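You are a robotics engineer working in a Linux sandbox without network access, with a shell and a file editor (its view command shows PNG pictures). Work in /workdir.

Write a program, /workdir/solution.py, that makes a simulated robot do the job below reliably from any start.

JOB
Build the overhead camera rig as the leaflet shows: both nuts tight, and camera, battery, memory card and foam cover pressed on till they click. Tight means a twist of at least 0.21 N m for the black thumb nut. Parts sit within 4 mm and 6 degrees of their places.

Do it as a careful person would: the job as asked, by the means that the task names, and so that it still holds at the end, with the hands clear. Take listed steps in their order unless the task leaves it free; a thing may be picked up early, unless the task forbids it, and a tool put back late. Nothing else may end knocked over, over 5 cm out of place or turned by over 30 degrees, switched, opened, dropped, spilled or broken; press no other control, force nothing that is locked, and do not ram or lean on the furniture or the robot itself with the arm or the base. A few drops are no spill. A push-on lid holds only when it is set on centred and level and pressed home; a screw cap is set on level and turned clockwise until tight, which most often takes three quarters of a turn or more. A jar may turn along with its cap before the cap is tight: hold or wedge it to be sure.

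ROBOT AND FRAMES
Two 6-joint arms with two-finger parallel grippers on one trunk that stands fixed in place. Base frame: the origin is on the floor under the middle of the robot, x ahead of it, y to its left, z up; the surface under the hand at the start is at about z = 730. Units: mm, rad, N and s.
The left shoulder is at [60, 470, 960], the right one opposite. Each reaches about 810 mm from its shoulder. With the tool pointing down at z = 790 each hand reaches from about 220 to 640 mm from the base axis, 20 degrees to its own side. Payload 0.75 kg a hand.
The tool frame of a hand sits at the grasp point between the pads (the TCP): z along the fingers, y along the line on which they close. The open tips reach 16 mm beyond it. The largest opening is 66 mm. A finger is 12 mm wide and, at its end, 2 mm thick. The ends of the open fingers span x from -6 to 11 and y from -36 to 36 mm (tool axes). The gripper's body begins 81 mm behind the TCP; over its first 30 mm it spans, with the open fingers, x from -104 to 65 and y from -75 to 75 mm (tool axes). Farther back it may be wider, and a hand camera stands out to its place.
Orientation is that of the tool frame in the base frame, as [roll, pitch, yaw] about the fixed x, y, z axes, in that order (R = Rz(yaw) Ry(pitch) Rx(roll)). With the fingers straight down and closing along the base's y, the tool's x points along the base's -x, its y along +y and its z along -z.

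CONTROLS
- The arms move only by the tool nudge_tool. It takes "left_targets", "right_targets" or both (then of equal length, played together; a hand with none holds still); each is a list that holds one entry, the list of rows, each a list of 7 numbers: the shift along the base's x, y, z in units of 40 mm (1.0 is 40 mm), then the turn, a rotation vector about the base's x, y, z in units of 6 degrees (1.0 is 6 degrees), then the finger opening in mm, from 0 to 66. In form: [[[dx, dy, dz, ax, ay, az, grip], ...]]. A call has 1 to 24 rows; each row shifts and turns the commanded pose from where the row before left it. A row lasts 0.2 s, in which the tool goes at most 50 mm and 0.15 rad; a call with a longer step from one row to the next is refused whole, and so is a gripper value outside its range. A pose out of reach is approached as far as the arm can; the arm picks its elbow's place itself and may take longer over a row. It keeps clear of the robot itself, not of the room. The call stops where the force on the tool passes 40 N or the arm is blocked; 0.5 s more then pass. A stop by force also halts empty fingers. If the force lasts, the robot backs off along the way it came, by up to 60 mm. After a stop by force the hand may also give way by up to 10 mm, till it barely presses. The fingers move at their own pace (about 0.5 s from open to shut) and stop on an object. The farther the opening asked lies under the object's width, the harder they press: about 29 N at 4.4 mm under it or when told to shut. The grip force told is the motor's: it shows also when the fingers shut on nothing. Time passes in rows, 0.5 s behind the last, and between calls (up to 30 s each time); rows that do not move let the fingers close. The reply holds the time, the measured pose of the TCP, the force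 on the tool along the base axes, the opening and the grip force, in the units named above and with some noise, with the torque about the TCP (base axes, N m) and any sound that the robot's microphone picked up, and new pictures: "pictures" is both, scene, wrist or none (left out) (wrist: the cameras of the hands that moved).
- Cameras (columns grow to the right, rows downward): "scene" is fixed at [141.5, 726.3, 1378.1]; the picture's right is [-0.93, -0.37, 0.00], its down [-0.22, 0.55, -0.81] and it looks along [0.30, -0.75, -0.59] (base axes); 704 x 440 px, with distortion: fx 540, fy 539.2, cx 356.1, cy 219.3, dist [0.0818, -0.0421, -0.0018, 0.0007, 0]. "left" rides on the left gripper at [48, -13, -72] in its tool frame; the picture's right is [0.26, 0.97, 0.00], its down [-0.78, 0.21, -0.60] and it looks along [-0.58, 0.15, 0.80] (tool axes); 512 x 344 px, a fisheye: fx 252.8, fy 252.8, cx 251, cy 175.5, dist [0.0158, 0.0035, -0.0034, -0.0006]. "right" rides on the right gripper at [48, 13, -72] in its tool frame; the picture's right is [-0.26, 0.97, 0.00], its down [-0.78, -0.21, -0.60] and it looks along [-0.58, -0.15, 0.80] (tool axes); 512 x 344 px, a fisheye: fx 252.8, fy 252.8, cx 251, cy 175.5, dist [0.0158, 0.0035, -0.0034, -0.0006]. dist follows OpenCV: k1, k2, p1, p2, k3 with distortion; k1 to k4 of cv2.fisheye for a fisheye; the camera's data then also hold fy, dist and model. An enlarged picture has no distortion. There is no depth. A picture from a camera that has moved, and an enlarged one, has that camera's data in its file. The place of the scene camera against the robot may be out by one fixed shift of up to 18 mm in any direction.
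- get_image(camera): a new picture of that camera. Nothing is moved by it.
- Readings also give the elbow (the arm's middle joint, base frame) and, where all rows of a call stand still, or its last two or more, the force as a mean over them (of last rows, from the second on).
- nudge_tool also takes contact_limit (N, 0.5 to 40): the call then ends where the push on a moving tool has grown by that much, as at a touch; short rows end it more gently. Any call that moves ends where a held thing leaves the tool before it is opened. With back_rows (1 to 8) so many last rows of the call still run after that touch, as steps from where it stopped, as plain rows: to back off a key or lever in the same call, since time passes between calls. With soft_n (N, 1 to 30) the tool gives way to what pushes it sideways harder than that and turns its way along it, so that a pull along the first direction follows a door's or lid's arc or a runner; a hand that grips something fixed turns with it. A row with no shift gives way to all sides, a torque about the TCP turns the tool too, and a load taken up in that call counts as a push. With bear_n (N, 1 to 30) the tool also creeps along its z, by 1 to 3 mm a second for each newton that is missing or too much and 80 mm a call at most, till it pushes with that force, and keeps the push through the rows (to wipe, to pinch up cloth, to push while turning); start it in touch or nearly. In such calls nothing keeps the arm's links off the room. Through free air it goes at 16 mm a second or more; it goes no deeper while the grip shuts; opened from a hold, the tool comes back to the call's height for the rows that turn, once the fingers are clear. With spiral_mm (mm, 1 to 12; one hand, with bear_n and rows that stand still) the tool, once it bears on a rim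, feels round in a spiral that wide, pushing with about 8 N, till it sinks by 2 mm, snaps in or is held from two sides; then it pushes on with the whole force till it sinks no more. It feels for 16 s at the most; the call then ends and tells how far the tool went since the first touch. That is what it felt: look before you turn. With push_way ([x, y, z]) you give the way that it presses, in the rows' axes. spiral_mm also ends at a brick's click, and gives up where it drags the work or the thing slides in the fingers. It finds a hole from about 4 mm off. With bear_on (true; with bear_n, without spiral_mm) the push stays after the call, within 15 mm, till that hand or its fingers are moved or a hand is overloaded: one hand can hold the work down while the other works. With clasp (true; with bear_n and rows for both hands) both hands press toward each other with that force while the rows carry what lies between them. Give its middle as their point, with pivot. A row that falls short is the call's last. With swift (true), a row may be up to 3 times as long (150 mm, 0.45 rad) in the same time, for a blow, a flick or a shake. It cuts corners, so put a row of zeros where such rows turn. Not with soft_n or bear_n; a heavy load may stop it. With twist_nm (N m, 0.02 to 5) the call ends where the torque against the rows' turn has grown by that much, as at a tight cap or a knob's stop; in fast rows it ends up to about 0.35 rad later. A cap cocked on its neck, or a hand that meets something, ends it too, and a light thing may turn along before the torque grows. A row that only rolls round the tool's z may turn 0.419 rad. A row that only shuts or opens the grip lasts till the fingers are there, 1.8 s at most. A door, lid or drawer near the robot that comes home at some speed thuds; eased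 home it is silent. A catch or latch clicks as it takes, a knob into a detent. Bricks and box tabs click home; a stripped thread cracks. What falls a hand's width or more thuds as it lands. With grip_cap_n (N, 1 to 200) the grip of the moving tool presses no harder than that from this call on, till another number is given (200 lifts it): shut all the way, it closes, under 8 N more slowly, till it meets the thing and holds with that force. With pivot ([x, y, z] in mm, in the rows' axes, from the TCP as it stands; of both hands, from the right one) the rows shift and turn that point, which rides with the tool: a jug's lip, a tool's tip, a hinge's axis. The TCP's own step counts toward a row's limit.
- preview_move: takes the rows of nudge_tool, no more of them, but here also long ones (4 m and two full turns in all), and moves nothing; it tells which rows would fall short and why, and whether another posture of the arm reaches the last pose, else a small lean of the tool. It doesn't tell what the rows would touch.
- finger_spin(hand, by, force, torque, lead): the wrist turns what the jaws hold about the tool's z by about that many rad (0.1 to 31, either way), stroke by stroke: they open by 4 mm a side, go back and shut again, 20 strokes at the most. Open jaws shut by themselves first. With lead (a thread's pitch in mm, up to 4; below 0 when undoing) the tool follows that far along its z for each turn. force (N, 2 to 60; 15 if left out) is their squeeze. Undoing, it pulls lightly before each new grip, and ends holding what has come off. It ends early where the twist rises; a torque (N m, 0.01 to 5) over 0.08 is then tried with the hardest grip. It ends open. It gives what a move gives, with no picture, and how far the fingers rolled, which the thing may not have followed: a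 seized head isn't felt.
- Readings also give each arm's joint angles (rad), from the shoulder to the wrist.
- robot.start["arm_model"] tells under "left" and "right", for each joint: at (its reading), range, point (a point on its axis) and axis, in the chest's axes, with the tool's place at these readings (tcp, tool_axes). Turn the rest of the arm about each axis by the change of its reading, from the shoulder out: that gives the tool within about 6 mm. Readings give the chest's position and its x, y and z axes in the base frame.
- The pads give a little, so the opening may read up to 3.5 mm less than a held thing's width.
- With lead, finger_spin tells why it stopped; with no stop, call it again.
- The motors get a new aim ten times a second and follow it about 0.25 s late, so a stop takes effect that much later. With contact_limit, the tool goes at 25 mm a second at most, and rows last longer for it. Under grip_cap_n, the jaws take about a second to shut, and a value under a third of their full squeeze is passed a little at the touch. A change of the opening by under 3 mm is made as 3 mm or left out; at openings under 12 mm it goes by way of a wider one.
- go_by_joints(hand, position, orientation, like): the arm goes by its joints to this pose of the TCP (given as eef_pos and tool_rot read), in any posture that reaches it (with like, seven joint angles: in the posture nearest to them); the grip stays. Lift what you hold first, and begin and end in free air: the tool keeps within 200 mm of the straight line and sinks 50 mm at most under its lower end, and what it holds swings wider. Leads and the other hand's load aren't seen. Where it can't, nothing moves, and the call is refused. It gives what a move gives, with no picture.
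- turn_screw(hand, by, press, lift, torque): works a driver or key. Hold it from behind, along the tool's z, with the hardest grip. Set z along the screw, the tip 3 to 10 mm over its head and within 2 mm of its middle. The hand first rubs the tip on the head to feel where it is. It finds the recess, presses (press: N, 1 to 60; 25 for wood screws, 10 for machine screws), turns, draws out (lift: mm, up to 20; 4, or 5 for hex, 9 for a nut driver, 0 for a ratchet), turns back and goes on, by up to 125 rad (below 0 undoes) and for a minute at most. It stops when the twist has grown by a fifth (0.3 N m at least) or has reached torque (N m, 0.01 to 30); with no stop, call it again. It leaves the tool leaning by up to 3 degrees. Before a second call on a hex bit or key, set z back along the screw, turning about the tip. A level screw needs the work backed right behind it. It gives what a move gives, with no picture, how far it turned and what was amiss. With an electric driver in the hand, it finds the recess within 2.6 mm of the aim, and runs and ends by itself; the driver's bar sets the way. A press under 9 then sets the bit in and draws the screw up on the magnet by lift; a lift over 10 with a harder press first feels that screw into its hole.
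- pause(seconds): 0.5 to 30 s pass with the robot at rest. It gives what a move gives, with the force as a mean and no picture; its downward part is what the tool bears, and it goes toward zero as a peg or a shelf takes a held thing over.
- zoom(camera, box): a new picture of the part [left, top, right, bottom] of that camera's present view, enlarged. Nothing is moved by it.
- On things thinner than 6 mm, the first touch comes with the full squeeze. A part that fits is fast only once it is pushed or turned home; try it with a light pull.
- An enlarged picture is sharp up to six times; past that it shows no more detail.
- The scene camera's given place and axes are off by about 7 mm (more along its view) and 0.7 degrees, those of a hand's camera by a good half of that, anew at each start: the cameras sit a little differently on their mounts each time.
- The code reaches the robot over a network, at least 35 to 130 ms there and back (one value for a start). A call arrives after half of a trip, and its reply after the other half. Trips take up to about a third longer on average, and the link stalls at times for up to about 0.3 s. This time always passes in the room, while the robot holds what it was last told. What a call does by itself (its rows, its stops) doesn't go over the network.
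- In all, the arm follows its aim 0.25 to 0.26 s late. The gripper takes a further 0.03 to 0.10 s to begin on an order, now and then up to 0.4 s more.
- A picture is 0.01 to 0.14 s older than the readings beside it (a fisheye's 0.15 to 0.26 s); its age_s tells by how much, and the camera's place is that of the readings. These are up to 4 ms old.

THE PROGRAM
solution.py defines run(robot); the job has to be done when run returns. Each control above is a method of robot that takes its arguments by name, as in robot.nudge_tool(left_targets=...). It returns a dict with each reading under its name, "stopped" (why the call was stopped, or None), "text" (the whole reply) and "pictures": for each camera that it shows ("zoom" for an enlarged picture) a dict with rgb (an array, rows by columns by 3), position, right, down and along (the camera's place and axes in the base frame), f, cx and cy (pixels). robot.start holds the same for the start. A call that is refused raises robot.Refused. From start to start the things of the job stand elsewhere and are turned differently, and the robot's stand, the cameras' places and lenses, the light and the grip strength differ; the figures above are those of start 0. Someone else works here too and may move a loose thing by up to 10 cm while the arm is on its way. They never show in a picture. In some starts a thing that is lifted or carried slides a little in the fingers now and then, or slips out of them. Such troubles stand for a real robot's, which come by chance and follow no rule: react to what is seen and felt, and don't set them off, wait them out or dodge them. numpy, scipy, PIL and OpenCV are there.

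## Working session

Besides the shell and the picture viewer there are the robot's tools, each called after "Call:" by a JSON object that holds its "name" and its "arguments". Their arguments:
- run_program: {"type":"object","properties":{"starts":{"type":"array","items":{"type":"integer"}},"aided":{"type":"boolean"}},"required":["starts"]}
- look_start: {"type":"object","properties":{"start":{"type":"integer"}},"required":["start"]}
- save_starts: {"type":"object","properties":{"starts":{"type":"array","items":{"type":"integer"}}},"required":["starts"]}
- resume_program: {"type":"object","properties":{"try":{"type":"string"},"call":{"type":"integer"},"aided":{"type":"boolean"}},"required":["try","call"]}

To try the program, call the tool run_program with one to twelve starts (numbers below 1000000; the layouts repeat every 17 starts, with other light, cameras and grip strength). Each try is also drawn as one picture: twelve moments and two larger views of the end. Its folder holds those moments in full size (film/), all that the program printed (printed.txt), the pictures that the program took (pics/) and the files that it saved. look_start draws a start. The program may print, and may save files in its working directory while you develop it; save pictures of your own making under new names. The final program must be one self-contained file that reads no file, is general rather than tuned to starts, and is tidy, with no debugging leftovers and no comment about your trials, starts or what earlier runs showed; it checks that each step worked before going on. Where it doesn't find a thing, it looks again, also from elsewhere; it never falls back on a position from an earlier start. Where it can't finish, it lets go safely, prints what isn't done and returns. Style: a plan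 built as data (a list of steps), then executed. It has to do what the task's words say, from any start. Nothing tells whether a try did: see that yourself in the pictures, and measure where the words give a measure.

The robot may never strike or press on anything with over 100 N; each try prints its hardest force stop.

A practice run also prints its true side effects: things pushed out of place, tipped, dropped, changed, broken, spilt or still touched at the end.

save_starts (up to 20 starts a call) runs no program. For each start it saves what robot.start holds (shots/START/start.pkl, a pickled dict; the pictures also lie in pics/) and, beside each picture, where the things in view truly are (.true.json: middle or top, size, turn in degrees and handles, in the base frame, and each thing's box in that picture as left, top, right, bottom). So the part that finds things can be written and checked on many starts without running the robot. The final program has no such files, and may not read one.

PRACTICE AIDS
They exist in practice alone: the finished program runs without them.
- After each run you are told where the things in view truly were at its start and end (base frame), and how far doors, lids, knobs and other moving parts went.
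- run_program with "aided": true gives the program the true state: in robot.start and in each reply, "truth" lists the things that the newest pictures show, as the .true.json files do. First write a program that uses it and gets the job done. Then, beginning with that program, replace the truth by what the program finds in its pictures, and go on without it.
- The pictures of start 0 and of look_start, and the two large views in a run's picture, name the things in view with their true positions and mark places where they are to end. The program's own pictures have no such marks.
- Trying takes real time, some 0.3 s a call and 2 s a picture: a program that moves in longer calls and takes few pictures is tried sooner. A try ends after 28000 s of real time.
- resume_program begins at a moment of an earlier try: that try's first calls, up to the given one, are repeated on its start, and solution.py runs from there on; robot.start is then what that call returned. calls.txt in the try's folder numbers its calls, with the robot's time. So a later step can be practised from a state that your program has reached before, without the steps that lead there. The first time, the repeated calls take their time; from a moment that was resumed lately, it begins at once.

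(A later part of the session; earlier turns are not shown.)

```bash
cd /workdir && cat src/a_geom.py src/b_mesh.py src/c_pic.py
```

```text
import itertools

import cv2
import numpy as np
from scipy.spatial.transform import Rotation

cv2.setNumThreads(1)


# ---------------------------------------------------------------- poses (4 x 4 matrices, mm)

def pose(p=(0, 0, 0), R=None):
    T = np.eye(4)
    T[:3, 3] = p
    if R is not None:
        T[:3, :3] = R
    return T


def shift(x=0.0, y=0.0, z=0.0):
    return pose((x, y, z))


def turn(axis, degrees):
    """A turn about the x, y or z axis."""
    i = 'xyz'.index(axis)
    j, k = (i + 1) % 3, (i + 2) % 3
    c, s = np.cos(np.radians(degrees)), np.sin(np.radians(degrees))
    T = np.eye(4)
    T[j, j], T[j, k], T[k, j], T[k, k] = c, -s, s, c
    return T


def inv(T):
    return pose(-T[:3, :3].T @ T[:3, 3], T[:3, :3].T)


def carry(T, points):
    return np.asarray(points, float) @ T[:3, :3].T + T[:3, 3]


def rotation(vector):
    return cv2.Rodrigues(np.array(vector, float))[0]


def rotvec(R):
    return Rotation.from_matrix(R[:3, :3]).as_rotvec()


def moved(T, d):
    """T shifted by d[:3] and turned about its own origin by the rotation vector d[3:]."""
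    return pose(T[:3, 3] + d[:3], rotation(d[3:]) @ T[:3, :3])


def gap(A, B):
    """The six numbers d for which moved(A, d) is B."""
    return np.r_[B[:3, 3] - A[:3, 3], rotvec(B[:3, :3] @ A[:3, :3].T)]


def yaw_of(T):
    return np.degrees(np.arctan2(T[1, 0] - T[0, 1], T[0, 0] + T[1, 1]))


def lean_of(T):
    return np.degrees(np.arccos(np.clip(T[2, 2], -1, 1)))


def upright(T):
    return pose(T[:3, 3]) @ turn('z', yaw_of(T))


def norm(v, axis=None):
    return np.linalg.norm(v, axis=axis)


def unit(v):
    v = np.asarray(v, float)
    return v / (np.linalg.norm(v, axis=-1, keepdims=True) + 1e-12)


DOWN = turn('y', 180)


# ---------------------------------------------------------------- shapes

def rect(sx, sy, z, x=0.0, y=0.0):
    return np.array([(x + a * sx / 2, y + b * sy / 2, z) for a, b in ((1, 1), (-1, 1), (-1, -1), (1, -1))])


def circle(r, z, x=0.0, y=0.0, n=32):
    a = np.arange(n) * 2 * np.pi / n
    r = r * (1 + (np.pi / n) ** 2 / 3)
    return np.c_[x + r * np.cos(a), y + r * np.sin(a), np.full(n, float(z))]


def box(sx, sy, z0, z1, x=0.0, y=0.0):
    return [rect(0, 0, z0, x, y), rect(sx, sy, z0, x, y), rect(sx, sy, z1, x, y), rect(0, 0, z1, x, y)]


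def stack(*levels, x=0.0, y=0.0):
    """Rectangles (sx, sy, z), listed from the bottom up the outside and then down the inside."""
    return [rect(sx, sy, z, x, y) for sx, sy, z in levels]


def lathe(*levels, x=0.0, y=0.0, n=32):
    """Circles (r, z), listed from the bottom up the outside and then down the inside."""
    return [circle(r, z, x, y, n) for r, z in levels]


class Shape:
    """A body made of lofts (lists of rings): its triangles, and sample points on its edges."""

    def __init__(self, *lofts, spacing=1.0):
        self.lofts = [np.array(loft, float) for loft in lofts]
        triangles, edges = [], []
        for v in self.lofts:
            w = np.roll(v, -1, 1)
            normal = np.cross(w[1:] - v[:-1], v[1:] - w[:-1])
            normal = unit(normal)
            triangles += [np.stack(t, 2).reshape(-1, 3, 3) for t in ((v[:-1], w[:-1], w[1:]), (v[:-1], w[1:], v[1:]))]
            before = np.concatenate([normal[-1:] if np.allclose(v[0], v[-1]) else -normal[:1], normal])
            after = np.concatenate([normal, -normal[-1:]])
            last = len(v) - np.allclose(v[0], v[-1])
            edges.append(np.stack([v, w, before, after], 2)[:last].reshape(-1, 4, 3))
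            edges.append(np.stack([v[:-1], v[1:], np.roll(normal, 1, 1), normal], 2).reshape(-1, 4, 3))
        t = np.concatenate(triangles)
        self.triangles = t[norm(np.cross(t[:, 1] - t[:, 0], t[:, 2] - t[:, 0]), 1) > 1e-6]
        e = np.concatenate(edges)
        length, bend = norm(e[:, 1] - e[:, 0], 1), (e[:, 2] * e[:, 3]).sum(1)
        keep = (length > 0.3) & (bend < 0.9995)
        e, length, bend = e[keep], length[keep], bend[keep]
        count = np.ceil(length / spacing - 0.013).astype(int)
        k = np.repeat(np.arange(len(e)), count)
        along = (np.arange(len(k)) - np.repeat(np.cumsum(count) - count, count) + 0.5) / count[k]
        self.tangent = unit(e[k, 1] - e[k, 0])
        self.points = e[k, 0] + along[:, None] * (e[k, 1] - e[k, 0])
        self.sides = e[k, 2:]
        self.sharp = bend[k] < 0.88
        corners = self.triangles.reshape(-1, 3)
        self.low, self.high = corners.min(0), corners.max(0)
        self.centre = (self.low + self.high) / 2
        self.corners = np.array(list(itertools.product(*zip(self.low, self.high))))


def hidden(points, triangles, slack=0.6):
    """Which points lie behind any of the triangles, all in the camera's frame."""
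    a, b, c = triangles[:, 0], triangles[:, 1], triangles[:, 2]
    planes = np.stack([np.cross(b, c), np.cross(c, a), np.cross(a, b)])
    volume = (planes[0] * a).sum(1)
    front = volume < -1e-6
    planes = (planes[:, front] / volume[front, None]).astype(np.float32)
    nearer = (points - slack * unit(points)).astype(np.float32)
    u, v, w = (nearer @ p.T for p in planes)
    return ((np.minimum(np.minimum(u, v), w) > 1e-5) & (u + v + w > 1)).any(1)


# ---------------------------------------------------------------- fitting shapes to pictures

FAINT_EDGE = 2.0
GAMMA = 2.2
DIRECTIONS = 8
NOISE = np.random.default_rng(0).standard_normal((1200, 6))


def clearness(step):
    return step ** 2 / (step ** 2 + FAINT_EDGE ** 2)


class Picture:
    """An undistorted picture. Poses here are in the camera's frame: x right, y down, z along."""

    def __init__(self, data):
        self.rgb = np.ascontiguousarray(data['rgb'])
        self.f, self.middle = data['f'], np.array([data['cx'], data['cy']])
        self.size = np.array(self.rgb.shape[1::-1])
        self.tone = cv2.GaussianBlur(np.sqrt(self.rgb.astype(np.float32) + 12) * 16, (0, 0), 0.8)
        self.light = cv2.GaussianBlur((self.rgb / np.float32(255)) ** GAMMA, (0, 0), 0.7)
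        self.screens = np.zeros((0, 3, 3))
        self.maps = None

    def project(self, points):
        return self.f * points[..., :2] / np.maximum(points[..., 2:], 1.0) + self.middle

    def rays(self, pixels):
        xy = (np.asarray(pixels, float) - self.middle) / self.f
        return np.concatenate([xy, np.ones_like(xy[..., :1])], -1)

    def inside(self, pixels, margin=3):
        return ((pixels > margin) & (pixels < self.size - 1 - margin)).all(-1)

    def sample(self, image, pixels):
        flat = pixels.reshape(len(pixels), -1, 2).astype(np.float32)
        values = cv2.remap(image, flat, None, cv2.INTER_LINEAR, borderMode=cv2.BORDER_REPLICATE)
        return values.reshape(pixels.shape[:-1] + image.shape[2:])

    def outline(self, shape, T, most=500, screened=True):
        """Indices of the shape's edge points that show in the picture."""
        eye = inv(T)[:3, 3]
        facing = np.einsum('nij,nj->ni', shape.sides, unit(eye - shape.points))
        front = facing > 0
        edge = (front[:, 0] != front[:, 1]) | (shape.sharp & (facing.min(1) > 0.03))
        points = carry(T, shape.points)
        k = np.flatnonzero(edge & (points[:, 2] > 15) & self.inside(self.project(points)))
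        if len(k) > 2 * most:
            k = k[np.linspace(0, len(k) - 1, 2 * most).astype(int)]
        k = k[~hidden(points[k], carry(T, shape.triangles))]
        if screened and len(self.screens):
            k = k[~hidden(points[k], self.screens, 1.5)]
        return k[np.linspace(0, len(k) - 1, min(most, len(k))).astype(int)]

    def linearise(self, shape, T, k):
        """Pixels and normals of edge points, and how far they move across their edge as T moves."""
        P, along = carry(T, shape.points[k]), shape.tangent[k] @ T[:3, :3].T
        plane = np.cross(P, along)
        plane /= norm(plane[:, :2], 1)[:, None] + 1e-9
        pull = plane * (self.f / P[:, 2:])
        return self.project(P), plane[:, :2], np.c_[pull, np.cross(P - T[:3, 3], pull)]

    def profiles(self, pixels, normals, reach):
        """Across each edge, at whole pixels from -reach to reach: where an edge lies, and how clear it is."""
        steps = np.arange(-reach - 2, reach + 3)[None, :, None, None]
        aside = np.array([-2.0, 0, 2])[None, None, :, None]
        n = normals[:, None, None]
        light = self.sample(self.light, pixels[:, None, None] + steps * n + aside * n[..., ::-1] * (1, -1)).mean(2)
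        tone = np.sqrt(255 * light ** (1 / GAMMA) + 12) * 16
        g = norm(light[:, 2:] - light[:, :-2], 2)
        left, mid, right = g[:, :-2], g[:, 1:-1], g[:, 2:]
        offset = np.arange(-reach, reach + 1) + np.clip(
            (right - left) / (2 * np.maximum(2 * mid - left - right, 1e-9)), -0.5, 0.5)
        step = norm(tone[:, 3:-1] - tone[:, 1:-3], 2) / 2
        return offset, step * ((mid >= left) & (mid >= right))

    def edges_near(self, pixels, normals, reach):
        """For each point the offset of the likeliest edge within reach, and how clear it is (0 to 1)."""
        offset, step = self.profiles(pixels, normals, int(np.ceil(reach)))
        clear = clearness(step)
        best = np.argmax(clear * step ** 0.25 * np.exp(-(offset / reach) ** 2), 1)
        rows = np.arange(len(step))
        return offset[rows, best], clear[rows, best]

    def edge_maps(self):
        """At half size, for each direction: how near each pixel is to an edge of that direction."""
        if self.maps is None:
            small = cv2.resize(self.tone, None, fx=0.5, fy=0.5, interpolation=cv2.INTER_AREA)
            gx, gy = (cv2.Sobel(small, -1, *order, scale=1 / 8) for order in ((1, 0), (0, 1)))
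            xx, xy, yy = (cv2.transform(p, np.ones((1, 3))) for p in (gx * gx, gx * gy, gy * gy))
            total = xx + yy
            self.maps = []
            for a in np.arange(DIRECTIONS) * np.pi / DIRECTIONS:
                step = (round(np.sin(a)), round(np.cos(a)))
                ridge = (total >= np.roll(total, step, (0, 1))) & (total >= np.roll(total, (-step[0], -step[1]), (0, 1)))
                match = ((xx - yy) * np.float32(np.cos(2 * a)) + xy * np.float32(2 * np.sin(2 * a))) / (total + 2 * FAINT_EDGE ** 2)
                self.maps.append(cv2.GaussianBlur(cv2.dilate(np.maximum(match, 0) ** 2 * ridge, None), (0, 0), 0.8))
        return self.maps

    def slide(self, shape, T, reach, count=3):
        """The best few poses, with their scores, that T takes when its outline slides over the picture."""
        k = self.outline(shape, T, 130)
        if len(k) < 12:
            return []
        pixels, normals, _ = self.linearise(shape, T, k)
        way = np.round(np.arctan2(normals[:, 1], normals[:, 0]) / np.pi * DIRECTIONS).astype(int) % DIRECTIONS
        r, maps = int(reach / 2) + 1, self.edge_maps()
        height, width = maps[0].shape
        total = np.zeros((2 * r + 1, 2 * r + 1), np.float32)
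        for (u, v), i in zip(np.round(pixels / 2 - 0.25).astype(int), way):
            top, left = max(v - r, 0), max(u - r, 0)
            patch = maps[i][top:min(v + r + 1, height), left:min(u + r + 1, width)]
            total[top - v + r:top - v + r + patch.shape[0], left - u + r:left - u + r + patch.shape[1]] += patch
        far = np.hypot(*np.mgrid[-r:r + 1, -r:r + 1]) / r
        total = total / len(k) - 0.06 * far ** 2
        peaks = np.argwhere(total >= cv2.dilate(total, np.ones((5, 5), np.uint8)))
        peaks = peaks[np.argsort(-total[peaks[:, 0], peaks[:, 1]])[:count]]
        step = 2 * carry(T, shape.points[k])[:, 2].mean() / self.f
        found = []
        for v, u in peaks:
            found.append((total[v, u], shift((u - r) * step, (v - r) * step) @ T))
        return found

    def settle(self, shape, T, prior, spread, reach):
        """Improve T by random trials and then by least squares; spread is the covariance of the prior pose."""
        weight = np.linalg.inv(spread)
        k = self.outline(shape, T, 350)
        if len(k) < 12:
            return Fit(T, 0.0, spread, 0)
        if reach > 3:
            pixels, normals, J = self.linearise(shape, T, k[::2])
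            clear = clearness(self.profiles(pixels, normals, int(reach))[1])
            place = np.arange(-int(reach), int(reach) + 1)
            fine = np.arange(-2 * int(reach) - 6, 2 * int(reach) + 7) / 2
            start, mean = gap(prior, T), np.zeros(6)
            cover = np.linalg.inv(weight + J.T @ J / len(J) / (reach / 3.5) ** 2)
            for blur in (1.8, 1.4, 1.1, 0.9):
                table = (clear[:, None, :] * np.exp(-0.5 * ((fine[:, None] - place) / blur) ** 2)).max(2)
                trials = mean + NOISE @ np.linalg.cholesky(cover).T
                trials[0] = mean
                index = np.clip(np.rint(2 * (trials @ J.T) - 2 * fine[0]), 0, len(fine) - 1).astype(np.intp)
                off = trials + start
                score = table.ravel()[index + np.arange(len(J)) * len(fine)].mean(1) - 0.004 * ((off @ weight) * off).sum(1)
                best = trials[np.argsort(-score)[:40]]
                mean, cover = best[:10].mean(0), 0.25 * cover + np.cov(best.T)
            T = moved(T, mean)
            k = self.outline(shape, T, 450)
            if len(k) < 12:
                return Fit(T, 0.0, spread, 0)
        for near, tight in ((3, 1.5), (2.5, 1.0), (2, 0.7), (2, 0.6), (2, 0.5)):
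            pixels, normals, J = self.linearise(shape, T, k)
            offset, clear = self.edges_near(pixels, normals, near)
            start, d = gap(prior, T), np.zeros(6)
            for _ in range(3):
                w = clear / (1 + ((offset - J @ d) / tight) ** 2) ** 2 * min(1.0, 120 / len(k))
                information = J.T @ (w[:, None] * J) + weight
                d = np.linalg.solve(information, J.T @ (w * offset) - weight @ start)
            T = moved(T, d)
        match = clear * np.exp(-0.5 * ((offset - J @ d) / 0.9) ** 2)
        return Fit(T, match.mean(), np.linalg.inv(information), len(k))

    def fit(self, shape, prior, spread, starts=None):
        """The pose of the shape near prior that fits the picture best."""
        k = self.outline(shape, prior, 60)
        if len(k) < 8:
            return Fit(prior, 0.0, spread, 0)
        J = self.linearise(shape, prior, k)[2]
        reach = float(np.clip(3 * np.sqrt(np.percentile(((J @ spread) * J).sum(1), 80)), 4, 150))
        if starts is None:
            starts = [T for _, T in self.slide(shape, prior, reach)] if reach > 7 else [prior]
        fits = [self.settle(shape, T, prior, spread, min(reach, 10)) for T in starts]
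        weight = np.linalg.inv(spread)
        return max(fits, key=lambda fit: fit.score - 0.004 * gap(prior, fit.T) @ weight @ gap(prior, fit.T))


class Fit:
    """A fitted pose, the share of its outline that lies on edges, its covariance and the points used."""

    def __init__(self, T, score, spread, points):
        self.T, self.score, self.spread, self.points = T, score, spread, points


def spread_of(T, mm, degrees, about=None):
    """Covariance of a pose T that may be off by so much along and about its own axes."""
    R = T[:3, :3]
    A = np.zeros((6, 6))
    A[:3, :3], A[3:, 3:] = R * mm, R * np.radians(degrees)
    if about is not None:
        A[:3, 3:] = np.cross(A[3:, 3:].T, T[:3, 3] - about).T
    return A @ A.T
```

```bash
cd /workdir && cat dev.py x/lib0.py x/kin.py x/a2.py x/true3.py x/a8.py
```

```text
"""dev helpers"""
import glob,pickle,json,sys,time
import numpy as np, cv2
np.set_printoptions(precision=2,suppress=True,linewidth=200)
def load(names,g):
    for n in names: exec(compile(open(n).read(),n,'exec'),g)
def cam_of(d):
    T=np.eye(4); R=np.array([d['right'],d['down'],d['along']]).T; u,s,v=np.linalg.svd(R); T[:3,:3]=u@v; T[:3,3]=d['position']; return T
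def draw(pic,items,scale=1,bright=1.0):
    im=cv2.resize(np.clip(255*(pic.rgb[...,::-1]/255.)**(1/bright),0,255).astype(np.uint8),None,fx=scale,fy=scale,interpolation=cv2.INTER_CUBIC)
    for n,(sh,T) in enumerate(items):
        k=pic.outline(sh,T,900); P=sh.points[k]@T[:3,:3].T+T[:3,3]
        for u,v in (pic.project(P)+.5)*scale-.5: 
            if 0<=u<im.shape[1]-1 and 0<=v<im.shape[0]-1: im[int(round(v)),int(round(u))]=[(0,255,0),(255,0,255),(0,255,255),(255,255,0)][n%4]
    return im
def grid(ims,cols,out='v/m1.png',scale=1):
    ims=[cv2.resize(i,None,fx=scale,fy=scale,interpolation=cv2.INTER_AREA) for i in ims]
    h=max(i.shape[0] for i in ims); w=max(i.shape[1] for i in ims)
    M=np.zeros(((len(ims)+cols-1)//cols*h,cols*w,3),np.uint8)
    for k,i in enumerate(ims): M[k//cols*h:k//cols*h+i.shape[0],k%cols*w:k%cols*w+i.shape[1]]=i
    cv2.imwrite(out,M)
def flip(im): return cv2.rotate(im,cv2.ROTATE_180)
def bundle(G,make,P,items,fixed=(),iters=4,spread=(6,2.5),tight=0.6,verbose=True):
    """items: list of [pic,T(camera frame)]; fits poses and params P (dict) of make(**P)."""
    P=dict(P); names=[k for k in P if k not in fixed]
    for it in range(iters):
        S=make(**P); D=[]
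        for k in names:
            Q=dict(P); Q[k]+=1e-4; S2=make(**Q)
            D.append((S2.points-S.points)/1e-4 if S2.points.shape==S.points.shape else np.zeros_like(S.points))
        D=np.array(D); H=np.eye(len(names))*1.0; b=np.zeros(len(names)); sc=[]
        for item in items:
            pic,T=item[:2]
            if len(item)==2:
                f=pic.fit(S,T,G['spread_of'](T,spread[0],1)+G['spread_of'](T,0,spread[1],np.zeros(3))); item.append(0)
            else: f=pic.settle(S,T,T,G['spread_of'](T,2,1),4 if it<iters/2 else 0)
            item[1]=T=f.T; item[2]=f.score; sc.append(f.score)
            if f.score<0.25: continue
            k=pic.outline(S,T,900); px,n,J=pic.linearise(S,T,k)
            near=max(2,6-it); off,cl=pic.edges_near(px,n,near)
            A=np.einsum('nj,mnj->nm',J[:,:3],D[:,k]@T[:3,:3].T)
            w=cl/(1+(off/max(tight,near-2))**2)**2
            Hp=J.T@(w[:,None]*J)+np.diag([.01]*3+[10]*3); B=J.T@(w[:,None]*A); Hi=np.linalg.inv(Hp)
            H+=A.T@(w[:,None]*A)-B.T@Hi@B; b+=A.T@(w*off)-B.T@Hi@(J.T@(w*off))
        d=np.linalg.solve(H,b)
        for k,x in zip(names,d): P[k]=float(P[k]+1.3*x)
    if verbose: print(', '.join(f'{k}={P[k]:.2f}' for k in names),'| scores',np.round(sc,2))
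    return P
import numpy as np, cv2, pickle
from scipy.spatial.transform import Rotation as Rot
def rpy(a): return Rot.from_euler('xyz',a).as_matrix()
def rv(v): return Rot.from_rotvec(v).as_matrix()
DOWN=np.diag([-1.,1,-1])
def Rz(d): return rv([0,0,np.radians(d)])
def Ry(d): return rv([0,np.radians(d),0])
def Rx(d): return rv([np.radians(d),0,0])
def project(c,P):
    P=np.atleast_2d(P)-np.array(c['position'])
    q=P@np.array([c['right'],c['down'],c['along']]).T
    m=c.get('model')
    if m=='fisheye':
        r=np.hypot(q[:,0],q[:,1])+1e-12; th=np.arctan2(r,q[:,2]); k=c['dist']
        d=th*(1+k[0]*th**2+k[1]*th**4+k[2]*th**6+k[3]*th**8)
        x,y=q[:,0]/r*d,q[:,1]/r*d
    else:
        x,y=q[:,0]/q[:,2],q[:,1]/q[:,2]
        if m=='radial':
            k=c['dist'];r2=x*x+y*y;s=1+k[0]*r2+k[1]*r2*r2+k[4]*r2**3
            x,y=x*s+2*k[2]*x*y+k[3]*(r2+2*x*x),y*s+k[2]*(r2+2*y*y)+2*k[3]*x*y
    return np.stack([c['f']*x+c['cx'],c.get('fy',c['f'])*y+c['cy']],1)
class X:
    def __init__(s,robot):
        s.robot=robot; s.r=robot.start; s.g={'left':66,'right':66}; s.log=[]; s.pics={}
        s.pics.update(robot.start.get('pictures',{}))
    def pose(s,h): return np.array(s.r[h+'_eef_pos']),rpy(s.r[h+'_tool_rot'])
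    def rows(s,h,rows,**k):
        s.r=s.robot.nudge_tool(**{h+'_targets':[[list(map(float,r)) for r in rows]]},**k); s.pics.update(s.r['pictures']); return s.r
    def go(s,h,p,R=None,g=None,step=30,**k):
        p0,R0=s.pose(h)
        if R is None: R=R0
        if g is not None: s.g[h]=g
        d=np.array(p)-p0; w=Rot.from_matrix(R@R0.T).as_rotvec()
        n=int(max(np.linalg.norm(d)/step,np.linalg.norm(w)/0.13))+1
        row=list(d/n/40)+list(np.degrees(w)/n/6)+[s.g[h]]
        while n>0:
            m=min(n,24); n-=m
            s.rows(h,[row]*m,**k)
            if s.r['stopped']: print('STOP',s.r['stopped']); break
        return s.r
    def shot(s,c):
        r=s.robot.get_image(camera=c); s.pics.update(r['pictures']); return r['pictures'][c]
    def zoom(s,c,P,half):
        u,v=project(s.pics[c],P)[0]
        H,W=s.pics[c]['rgb'].shape[:2]
        u=min(max(u,half),W-half);v=min(max(v,half),H-half)
        return s.robot.zoom(camera=c,box=[int(u-half),int(v-half),int(u+half),int(v+half)])['pictures']['zoom']
    def camto(s,h,P,dist,R):
        off=np.array([48,13 if h=='right' else -13,-72.]); al=np.array([-.72,-.15 if h=='right' else .15,.62]); al/=np.linalg.norm(al)
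        s.go(h,np.array(P)-R@(off+al*dist),R); s.shot(h)
SH={'left':np.array([60.,470,960]),'right':np.array([60.,-470,960])}
UP=np.array([59.55,0,300.]); FORE=300.; TOOL=199.7
def rz(a): c,s=np.cos(a),np.sin(a); return np.array([[c,-s,0],[s,c,0],[0,0,1]])
def ry(a): c,s=np.cos(a),np.sin(a); return np.array([[c,0,s],[0,1,0],[-s,0,c]])
def fk(h,q):
    R1=rz(q[0])@ry(q[1]); e=SH[h]+R1@UP; R2=R1@ry(q[2]); w=e+R2[:,2]*FORE
    R3=R2@rz(q[3]); R=R3@ry(q[4])@rz(q[5]); p=w+R[:,2]*TOOL
    ax=np.array([[0,0,1.],R1[:,1],R1[:,1],R2[:,2],R3[:,1],R[:,2]]); pt=np.array([SH[h],SH[h],e,w,w,w])
    J=np.vstack([np.cross(ax,p-pt).T,ax.T])
    return p,R,J
def ik(h,p,R):
    w=p-R[:,2]*TOOL-SH[h]; a=np.linalg.norm(UP); off=np.arctan2(UP[0],UP[2]); d=np.linalg.norm(w)
    c=(d*d-a*a-FORE**2)/(2*a*FORE)
    if c>1: return None
    b=np.arccos(c); q0=np.arctan2(w[1],w[0])
    q1=np.arctan2(np.hypot(w[0],w[1]),w[2])-np.arctan2(FORE*np.sin(b),a+FORE*np.cos(b))-off; q2=b+off
    M=(rz(q0)@ry(q1+q2)).T@R
    return np.array([q0,q1,q2,np.arctan2(M[1,2],M[0,2]),np.arccos(np.clip(M[2,2],-1,1)),np.arctan2(M[2,1],-M[2,0])])
from dev import *
G=globals(); load(['src/a_geom.py','src/b_mesh.py','src/c_pic.py'],G)
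def finger(w,s,L):
    r=[np.array([(x1,w/2+yo,z),(x0,w/2+yo,z),(x0,w/2+yi,z),(x1,w/2+yi,z)]) for z,x0,x1,yi,yo in L]
    r=[np.tile(r[0].mean(0),(4,1))]+r+[np.tile(r[-1].mean(0),(4,1))]
    return r if s>0 else [(q*[1,-1,1])[::-1] for q in r]
FL=[(-77,-20,20,7,27),(-61,-22,22,7,27),(-54,-28,27,7,27),(-45,-26,23,6,26),(-37,-23.5,18,5.2,25),(-17,-17,13,3.2,16),(16,-5.5,5.5,0,1.8)]
def tool_of(e): r=e['r']; h=e['h']; return pose(r[h+'_eef_pos'],Rotation.from_euler('xyz',r[h+'_tool_rot']).as_matrix())
def prep(e):
    pic=Picture(e['pic']); C=cam_of(e['pic']); w=e['r'][e['h']+'_gripper_width']
    big=[(z,x0-2.5,x1+2.5,yi-2.5,yo+2.5) for z,x0,x1,yi,yo in FL]
    pic.screens=carry(inv(C)@tool_of(e),Shape(finger(w,1,big),finger(w,-1,big)).triangles)
    return pic,C
def foot(t=7,s=34,h=22,d=150,r=45,c=15,w=2,H=55,X=124,Y=344,sx=0,rx=0):
    return Shape(box(X,Y,0,t),*[stack((s,s,t),(s,s,H),(h,h,H),(h,h,t),y=y,x=sx) for y in(-d,d)],lathe((r+w/2,t+.01),(r-w/2,t+.01),n=48,x=rx),box(2*c,w,t,t+.01,x=rx),box(w,2*c,t,t+.01,x=rx),spacing=2)
if __name__=='__main__':
    L=[e for e in pickle.load(open('runs/009_start3/log.pkl','rb')) if 'pic' in e]
    items=[]
    for e in L:
        pic,C=prep(e); items.append([pic,inv(C)@shift(518,-70,742)])
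    t=time.time()
    P=bundle(G,foot,dict(t=7,s=34,h=22,d=150,r=45,c=15,w=2,H=55,X=124,Y=344,sx=0,rx=0),items,fixed=('Y',),iters=8); print(time.time()-t)
    F=foot(**P)
    grid([flip(draw(i[0],[(F,i[1])])) for i in items[0:32:6]],3)
import x.a2 as A
from x.a2 import *
load(['x/kin.py'],globals())
from scipy.optimize import least_squares
CAL={}
def truecam(h,tool,x,M):
    p,R,_=fk(h,ik(h,tool[:3,3],tool[:3,:3])+x[:6]/1e3); return moved(pose(p,R)@M@moved(np.eye(4),np.r_[x[6:9],x[9:12]/1e3]),np.r_[x[12:15],0,0,0])
for h in('left','right'):
    E=[l for l in pickle.load(open('x/calib.pkl','rb'))[3] if l[0]==h]; M=inv(E[0][1])@E[0][2]
    f=least_squares(lambda x:np.r_[np.ravel([gap(truecam(h,l[1],x,M),l[3])*[1,1,1,300,300,300] for l in E]),x/np.r_[[30]*6,[4]*3,[6]*3,[3]*3]],np.zeros(15)); CAL[h]=(f.x,M)
L=pickle.load(open('runs/010_start3/log.pkl','rb'))
def items(tags,W):
    out=[]
    for e in L:
        if e['tag'] in tags:
            pic,_=prep(e); out.append([pic,inv(truecam(e['h'],tool_of(e),*CAL[e['h']]))@W])
    return out
def flat(loft): return [loft[0],loft[0]+[0,0,.01]] 
def plate(sx,sy,z,r,x=0,y=0):
    c=circle(1,0); s=np.maximum(np.abs(c[:,0])/(sx/2),np.abs(c[:,1])/(sy/2)); return c/s[:,None]+[x,y,z]
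from x.true3 import *
def bridge(X=36,Y=336,t=10,S=72,t2=10,R=22.5,ra=29,rw=5,rh=5,rx0=-28,rx1=34,rb=29,my=-97,mo=14,mi=10,mh=26,hy=150,hr=5,b=0):
    a=np.arange(32)*2*np.pi/32
    return Shape([plate(S,S,b,0),plate(S,S,t2,0),circle(R,t2),circle(R,b),plate(S,S,b,0)],*[box(X,Y/2-S/2,0,t,y=s*(Y+S)/4) for s in(1,-1)],
      *[box(rx1-rx0,rw,t2,t2+rh,x=(rx0+rx1)/2,y=s*(ra+rw/2)) for s in(1,-1)],box(rx1-rb,2*ra,t2,t2+rh,x=(rx1+rb)/2),
      lathe((mo,t),(mo,mh),(mi,mh),(mi,t),y=my),*[lathe((hr,t+.02),(hr-.01,t+.02),y=s*hy,n=16) for s in(1,-1)])
def lens(S=56,z0=44,z1=56,R=21,r0=19,r1=16,top=62,tw=20,tl=12,tz0=46,tz1=56,g=13):
    return Shape(box(S,S,z0,z1),lathe((0,0),(R,0),(R,z0)),lathe((r0,z1),(r0,z1+2),(r1,top),(g,top),(0,top)),box(tl,tw,tz0,tz1,x=-S/2-tl/2))
def camera(X=56,Y=96,H=42,cy=34,cx=0,cw=5,cl=31,by=-28,bx=0,bw=19,bl=37,sy=5,sx=0,sw=40,sl=44,d=20):
    return Shape(box(X,Y,0,H),*[stack((l,w,H+.02),(l-.02,w-.02,H+.02),x=x,y=y) for l,w,x,y in((cl,cw,cx,cy),(bl,bw,bx,by),(sl,sw,sx,sy))])
def panel(s=30,h=21,x0=15,x1=37,x2=46,W=58,H=50,g=49,gx=42,lip=42,Ht=50):
    return Shape(stack((s,s,0),(s,s,Ht),(h,h,Ht),(h,h,0),(s,s,0)),box(x1-x0,W,0,H,x=(x0+x1)/2),*[box(x2-x1,(W-g)/2,0,H,x=(x1+x2)/2,y=k*(W+g)/4) for k in(1,-1)],*[box(x2-gx,(g-lip)/2,0,H,x=(gx+x2)/2,y=k*(lip+g)/4) for k in(1,-1)])
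def tray(X=44,Y=140,H=20,y=0,mr=9,mt=80,mc=3,mq=6,cw=4,cl=30,ct=44,bw=18,bl=36,bt=50,my=50,by=-50):
    return Shape(box(X,Y,0,H,y=y),lathe((mr,H),(mr,mt-mc),(mq,mt),(0,mt),y=my),box(cl,cw,H,ct),box(bl,bw,H,bt,y=by))
def diff(X=76,Y=80,H=18,w=48,t=4,top=68,c=4,d=25,ct=2):
    return Shape(box(X,Y,0,H),*[stack((w,t,H),(w,t,top-c),(w-2*c,ct,top),(0,0,top),y=k*d) for k in(1,-1)])
def posts(X=50,Y=130,H=30,s=20,sh=190,c=3,cs=15,r=4,z1=209,top=219,rt=1.3):
    return Shape(box(X,Y,0,H),*[stack((s,s,H),(s,s,sh-c),(cs,cs,sh),(0,0,sh),y=k*40) for k in(1,-1)],*[lathe((r,sh),(r,z1),(rt,top),(0,top),y=k*40,n=16) for k in(1,-1)])
import inspect
def defaults(f): return {k:v.default for k,v in inspect.signature(f).parameters.items()}
jobs={'bridge':(bridge,['bridge'],shift(368,-70,756),('Y','S')),'lens':(lens,['lens'],shift(488,-305,742),('S','top')),'camera':(camera,['camera'],shift(480,-451,742)@turn('z',111+90),('Y','d')),
 'panel':(panel,['panel'],shift(482,164,742)@turn('z',142)@shift(-16,0,0),('W','x0')),'tray':(tray,['tray'],shift(588,-360,742),('my',)),'diff':(diff,['diff'],shift(363,256,742),('d',)),'posts':(posts,['postfoot','post'],shift(588,220,742),('s',))}
if __name__=='__main__':
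    ims=[]
    for n in sys.argv[1:]:
        f,tags,W,fx=jobs[n]; I=items(tags,W)
        print(n,end=' '); P=bundle(A.G,f,defaults(f),I,fixed=fx,iters=10,spread=(2,.5)); S=f(**P)
        I0=items(tags,W); print('   moved',np.median([gap(np.eye(4),inv(a[1])@b[1]) for a,b in zip(I0,I)],0)*[1,1,1,57.3,57.3,57.3])
        ims+=[flip(draw(i[0],[(S,i[1])],1,1.5)) for i in (I[::4] if n=='bridge' else I[1:])[:3]]
    grid(ims,3)
```

```bash
cd /workdir && cat solution.py && cat zm.py montage.py && cat shots/3/*.true.json | head -150
```

```text
import numpy as np, cv2, pickle
from scipy.spatial.transform import Rotation as Rot
def rpy(a): return Rot.from_euler('xyz',a).as_matrix()
def rv(v): return Rot.from_rotvec(v).as_matrix()
DOWN=np.diag([-1.,1,-1])
def Rz(d): return rv([0,0,np.radians(d)])
def Ry(d): return rv([0,np.radians(d),0])
def Rx(d): return rv([np.radians(d),0,0])
def project(c,P):
    P=np.atleast_2d(P)-np.array(c['position'])
    q=P@np.array([c['right'],c['down'],c['along']]).T
    m=c.get('model')
    if m=='fisheye':
        r=np.hypot(q[:,0],q[:,1])+1e-12; th=np.arctan2(r,q[:,2]); k=c['dist']
        d=th*(1+k[0]*th**2+k[1]*th**4+k[2]*th**6+k[3]*th**8)
        x,y=q[:,0]/r*d,q[:,1]/r*d
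    else:
        x,y=q[:,0]/q[:,2],q[:,1]/q[:,2]
        if m=='radial':
            k=c['dist'];r2=x*x+y*y;s=1+k[0]*r2+k[1]*r2*r2+k[4]*r2**3
            x,y=x*s+2*k[2]*x*y+k[3]*(r2+2*x*x),y*s+k[2]*(r2+2*y*y)+2*k[3]*x*y
    return np.stack([c['f']*x+c['cx'],c.get('fy',c['f'])*y+c['cy']],1)
class X:
    def __init__(s,robot):
        s.robot=robot; s.r=robot.start; s.g={'left':66,'right':66}; s.log=[]; s.pics={}
        s.pics.update(robot.start.get('pictures',{}))
    def pose(s,h): return np.array(s.r[h+'_eef_pos']),rpy(s.r[h+'_tool_rot'])
    def rows(s,h,rows,**k):
        s.r=s.robot.nudge_tool(**{h+'_targets':[[list(map(float,r)) for r in rows]]},**k); s.pics.update(s.r['pictures']); return s.r
    def go(s,h,p,R=None,g=None,step=30,**k):
        p0,R0=s.pose(h)
        if R is None: R=R0
        if g is not None: s.g[h]=g
        d=np.array(p)-p0; w=Rot.from_matrix(R@R0.T).as_rotvec()
        n=int(max(np.linalg.norm(d)/step,np.linalg.norm(w)/0.13))+1
        row=list(d/n/40)+list(np.degrees(w)/n/6)+[s.g[h]]
        while n>0:
            m=min(n,24); n-=m
            s.rows(h,[row]*m,**k)
            if s.r['stopped']: print('STOP',s.r['stopped']); break
        return s.r
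    def shot(s,c):
        r=s.robot.get_image(camera=c); s.pics.update(r['pictures']); return r['pictures'][c]
    def zoom(s,c,P,half):
        u,v=project(s.pics[c],P)[0]
        H,W=s.pics[c]['rgb'].shape[:2]
        u=min(max(u,half),W-half);v=min(max(v,half),H-half)
        return s.robot.zoom(camera=c,box=[int(u-half),int(v-half),int(u+half),int(v+half)])['pictures']['zoom']
    def camto(s,h,P,dist,R):
        off=np.array([48,13 if h=='right' else -13,-72.]); al=np.array([-.72,-.15 if h=='right' else .15,.62]); al/=np.linalg.norm(al)
        s.go(h,np.array(P)-R@(off+al*dist),R); s.shot(h)
SH={'left':np.array([60.,470,960]),'right':np.array([60.,-470,960])}
UP=np.array([59.55,0,300.]); FORE=300.; TOOL=199.7
def rz(a): c,s=np.cos(a),np.sin(a); return np.array([[c,-s,0],[s,c,0],[0,0,1]])
def ry(a): c,s=np.cos(a),np.sin(a); return np.array([[c,0,s],[0,1,0],[-s,0,c]])
def fk(h,q):
    R1=rz(q[0])@ry(q[1]); e=SH[h]+R1@UP; R2=R1@ry(q[2]); w=e+R2[:,2]*FORE
    R3=R2@rz(q[3]); R=R3@ry(q[4])@rz(q[5]); p=w+R[:,2]*TOOL
    ax=np.array([[0,0,1.],R1[:,1],R1[:,1],R2[:,2],R3[:,1],R[:,2]]); pt=np.array([SH[h],SH[h],e,w,w,w])
    J=np.vstack([np.cross(ax,p-pt).T,ax.T])
    return p,R,J
def ik(h,p,R):
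    w=p-R[:,2]*TOOL-SH[h]; a=np.linalg.norm(UP); off=np.arctan2(UP[0],UP[2]); d=np.linalg.norm(w)
    c=(d*d-a*a-FORE**2)/(2*a*FORE)
    if c>1: return None
    b=np.arccos(c); q0=np.arctan2(w[1],w[0])
    q1=np.arctan2(np.hypot(w[0],w[1]),w[2])-np.arctan2(FORE*np.sin(b),a+FORE*np.cos(b))-off; q2=b+off
    M=(rz(q0)@ry(q1+q2)).T@R
    return np.array([q0,q1,q2,np.arctan2(M[1,2],M[0,2]),np.arccos(np.clip(M[2,2],-1,1)),np.arctan2(M[2,1],-M[2,0])])
def run(robot):
    x=X(robot); L=[]
    C={h:(x.pose(h)[0]+[0,0,7],DOWN) for h in ('left','right')}
    def cmd(h,p,R,g=66,hold=1):
        p=np.array(p,float); p0,R0=C[h]; d=p-p0; w=Rot.from_matrix(R@R0.T).as_rotvec()
        n=int(max(np.linalg.norm(d)/45,np.linalg.norm(w)/0.14))+1
        x.rows(h,[list(d/n/40)+list(np.degrees(w)/n/6)+[g]]*n+[[0,0,0,0,0,0,g]]*hold); C[h]=(p,R)
        if x.r['stopped']: print(x.r['stopped'])
    def keep(tag,h,z): L.append({'tag':tag,'h':h,'pic':z,'r':{k:v for k,v in x.r.items() if k not in('pictures',)}})
    sc=robot.start['pictures']['scene']
    cmd('right',[250,-380,1080],DOWN)
    P=np.array([400,110,930.]); v=P-sc['position']; v/=np.linalg.norm(v)
    z=np.array([0,0,-1.]); z-=v*(v@z); z/=np.linalg.norm(z)
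    for k,xx in enumerate((np.cross(z,v),-np.cross(z,v),v,-v)):
        if xx[0]>0.5: continue
        R=np.c_[xx,np.cross(z,xx),z]
        q=ik('left',P,R); print(q)
        if q is None or abs(q[5])>3 or q[4]>2.19: continue
        for g in (66,0):
            cmd('left',P,R,g,3)
            keep('grip','scene',x.zoom('scene',P-z*55,62))
        keep('grip','scene',x.zoom('scene',P-z*130,130))
    pickle.dump(L,open('log.pkl','wb'))
import cv2,glob,numpy as np,sys
def zm(fs,cols,scale=1,rot=True,out='v/m1.png',label=False):
    ims=[cv2.imread(f) for f in fs]
    ims=[cv2.rotate(i,cv2.ROTATE_180) if rot and 'scene' not in f else i for i,f in zip(ims,fs)]
    ims=[cv2.resize(i,None,fx=scale,fy=scale,interpolation=cv2.INTER_AREA) for i in ims]
    h=max(i.shape[0] for i in ims); w=max(i.shape[1] for i in ims)
    M=np.zeros(((len(ims)+cols-1)//cols*h,cols*w,3),np.uint8)
    for k,i in enumerate(ims):
        if label: cv2.putText(i,fs[k].split('/')[-1][:-4],(3,12),0,0.45,(0,0,255),1)
        M[k//cols*h:k//cols*h+i.shape[0],k%cols*w:k%cols*w+i.shape[1]]=i
    cv2.imwrite(out,M)
if __name__=='__main__':
    zm(sys.argv[3:],int(sys.argv[1]),float(sys.argv[2]),label=True)
import sys, cv2, numpy as np
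def montage(files, out, cols=3, scale=1.0, label=True):
    ims=[cv2.imread(f) for f in files]
    ims=[cv2.resize(i,None,fx=scale,fy=scale,interpolation=cv2.INTER_AREA if scale<1 else cv2.INTER_CUBIC) for i in ims]
    h=max(i.shape[0] for i in ims); w=max(i.shape[1] for i in ims)
    rows=(len(ims)+cols-1)//cols
    M=np.zeros((rows*h,cols*w,3),np.uint8)
    for k,i in enumerate(ims):
        if label: cv2.putText(i,files[k][-28:],(3,12),0,0.4,(0,255,255),1)
        M[k//cols*h:k//cols*h+i.shape[0],k%cols*w:k%cols*w+i.shape[1]]=i
    cv2.imwrite(out,M)
if __name__=='__main__':
    montage(sys.argv[4:],sys.argv[1],int(sys.argv[2]),float(sys.argv[3]))cat: 'shots/3/*.true.json': No such file or directory
```

View /workdir/start0/pics/000_scene.png

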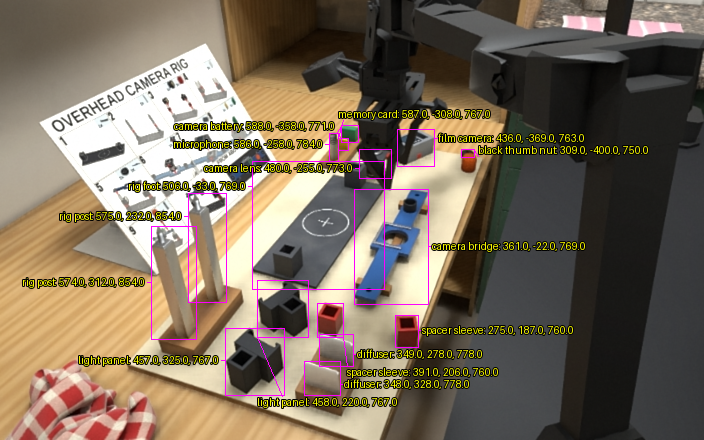

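```bash
cd /workdir && time ./py x/a8.py bridge tray diff posts; ls shots/3 shots/3/pics; cat shots/3/pics/*scene.true.json | head -c 3000
```

```text
bridge X=35.69, t=7.75, t2=7.37, R=23.58, ra=29.49, rw=4.33, rh=4.00, rx0=-27.77, rx1=34.38, rb=29.34, my=-95.37, mo=13.48, mi=10.42, mh=25.90, hy=150.18, hr=4.93, b=-3.05 | scores [0.53 0.42 0.49 0.63 0.76 0.93 0.76 0.84 0.47 0.7  0.73 0.68 0.7 ]
   moved [ 0.24  0.69 -0.66 -0.35 -0.32 -0.17]
tray X=43.96, Y=144.96, H=21.22, y=-0.46, mr=9.07, mt=84.59, mc=3.73, mq=7.07, cw=3.57, cl=30.10, ct=48.20, bw=17.73, bl=35.94, bt=54.71, by=-50.04 | scores [0.58 0.52 0.64 0.54 0.55]
   moved [-0.71 -0.01 -4.78 -0.01  0.32 -0.1 ]
diff X=75.41, Y=82.09, H=15.02, w=47.78, t=3.75, top=65.26, c=3.87, ct=1.10 | scores [0.51 0.63 0.59 0.53 0.61]
   moved [ 1.23  0.85  0.82 -0.28 -0.81 -0.14]
posts X=49.54, Y=129.59, H=29.22, sh=190.15, c=2.29, cs=12.81, r=4.15, z1=209.18, top=218.16, rt=2.44 | scores [0.2  0.25 0.44 0.28]
   moved [ 1.64 -2.57  2.22 -1.72 -0.35 -0.34]
shots/3:
pics
start.pkl

shots/3/pics:
000_left.json
000_left.png
000_left.true.json
000_right.json
000_right.png
000_right.true.json
000_scene.json
000_scene.png
000_scene.true.json
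{"time_s": 0.0, "things": [{"name": "rig foot", "centre": [518.0, -70.0, 769.0], "size": [344.0, 124.0, 55.0], "yaw": -90.0, "tilt": 0, "foot_top_z": [742.0, 797.0], "box": [239, 162, 368, 294]}, {"name": "rig post", "centre": [588.0, 260.0, 854.0], "size": [20.0, 20.0, 214.0], "yaw": -90.0, "tilt": 0, "foot_top_z": [747.0, 961.0], "box": [142, 230, 189, 342]}, {"name": "spacer sleeve", "centre": [284.0, -42.0, 760.0], "size": [30.0, 30.0, 36.0], "yaw": 157.0, "tilt": 0, "foot_top_z": [742.0, 778.0], "box": [414, 242, 439, 271]}, {"name": "light panel", "centre": [482.0, 164.0, 767.0], "size": [62.0, 58.0, 50.0], "yaw": 142.0, "tilt": 0, "foot_top_z": [742.0, 792.0], "box": [255, 280, 301, 338]}, {"name": "diffuser", "centre": [363.0, 281.0, 778.0], "size": [4.0, 48.0, 64.0], "yaw": -90.0, "tilt": 1, "foot_top_z": [746.0, 810.0], "box": [297, 364, 334, 396]}, {"name": "rig post", "centre": [588.0, 180.0, 854.0], "size": [20.0, 20.0, 214.0], "yaw": -90.0, "tilt": 0, "foot_top_z": [747.0, 961.0], "box": [179, 197, 218, 304]}, {"name": "spacer sleeve", "centre": [290.0, -98.0, 760.0], "size": [30.0, 30.0, 36.0], "yaw": 158.0, "tilt": 0, "foot_top_z": [742.0, 778.0], "box": [418, 223, 442, 247]}, {"name": "light panel", "centre": [487.0, 282.0, 767.0], "size": [62.0, 58.0, 50.0], "yaw": -76.0, "tilt": 0, "foot_top_z": [742.0, 792.0], "box": [209, 334, 261, 396]}, {"name": "diffuser", "centre": [363.0, 231.0, 778.0], "size": [4.0, 48.0, 64.0], "yaw": -90.0, "tilt": 1, "foot_top_z": [746.0, 810.0], "box": [313, 336, 346, 366]}, {"name": "camera bridge", "centre": [368.0, -70.0, 769.0], "size": [336.0, 72.0, 26.0], "yaw": -90.0, "tilt": 0, "foot_top_z": [756.0, 782.0], "box": [346, 188, 416, 303]}, {"name": "camera lens", "centre": [482.0, -305.0, 773.0], "size": [56.0, 68.0, 62.0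], "yaw": -90.0, "tilt": 0, "foot_top_z": [742.0, 804.0], "box": [347, 146, 376, 178]}, {"name": "microphone", "centre": [588.0, -310.0, 784.0], "size": [18.0, 18.0, 76.0], "yaw": -90.0, "tilt": 0, "foot_top_z": [746.0, 822.0], "box": [318, 132, 326, 160]}, {"name": "black thumb nut", "centre": [297.0, -174.0, 750.0], "size": [30.0, 30.0, 16.0], "yaw": 136.0, "tilt": 0, "foot_top_z": [742.0, 758.0], "box": [427, 211, 442, 224]}, {"name": "black thumb nut", "centre": [296.0, -320.0, 750.0], "size": [30.0, 30.0, 16.0], "yaw": 163.0, "tilt": 0, "foot_top_z": [742.0, 758.0], "box": [441, 175, 456, 186]}, {"name": "film camera", "centre": [480.0, -451.0, 763.0], "size": [96.0, 56.0, 42.0], "yaw": 111.0, "tilt": 0, "foot_top_z": [742.0, 784.0], "box": [372, 120, 399, 154]}, {"name": "camera battery", "centre": [588.0, -410.0, 771.0], "size": [18.0, 36.0, 42.0], "yaw": -90.0, "tilt": 0, "foot_top_z": [750.0, 792.0], "box": [330, 124, 346, 141]}]}
real	0m6.944s
user	0m6.259s
sys	0m0.648s
```

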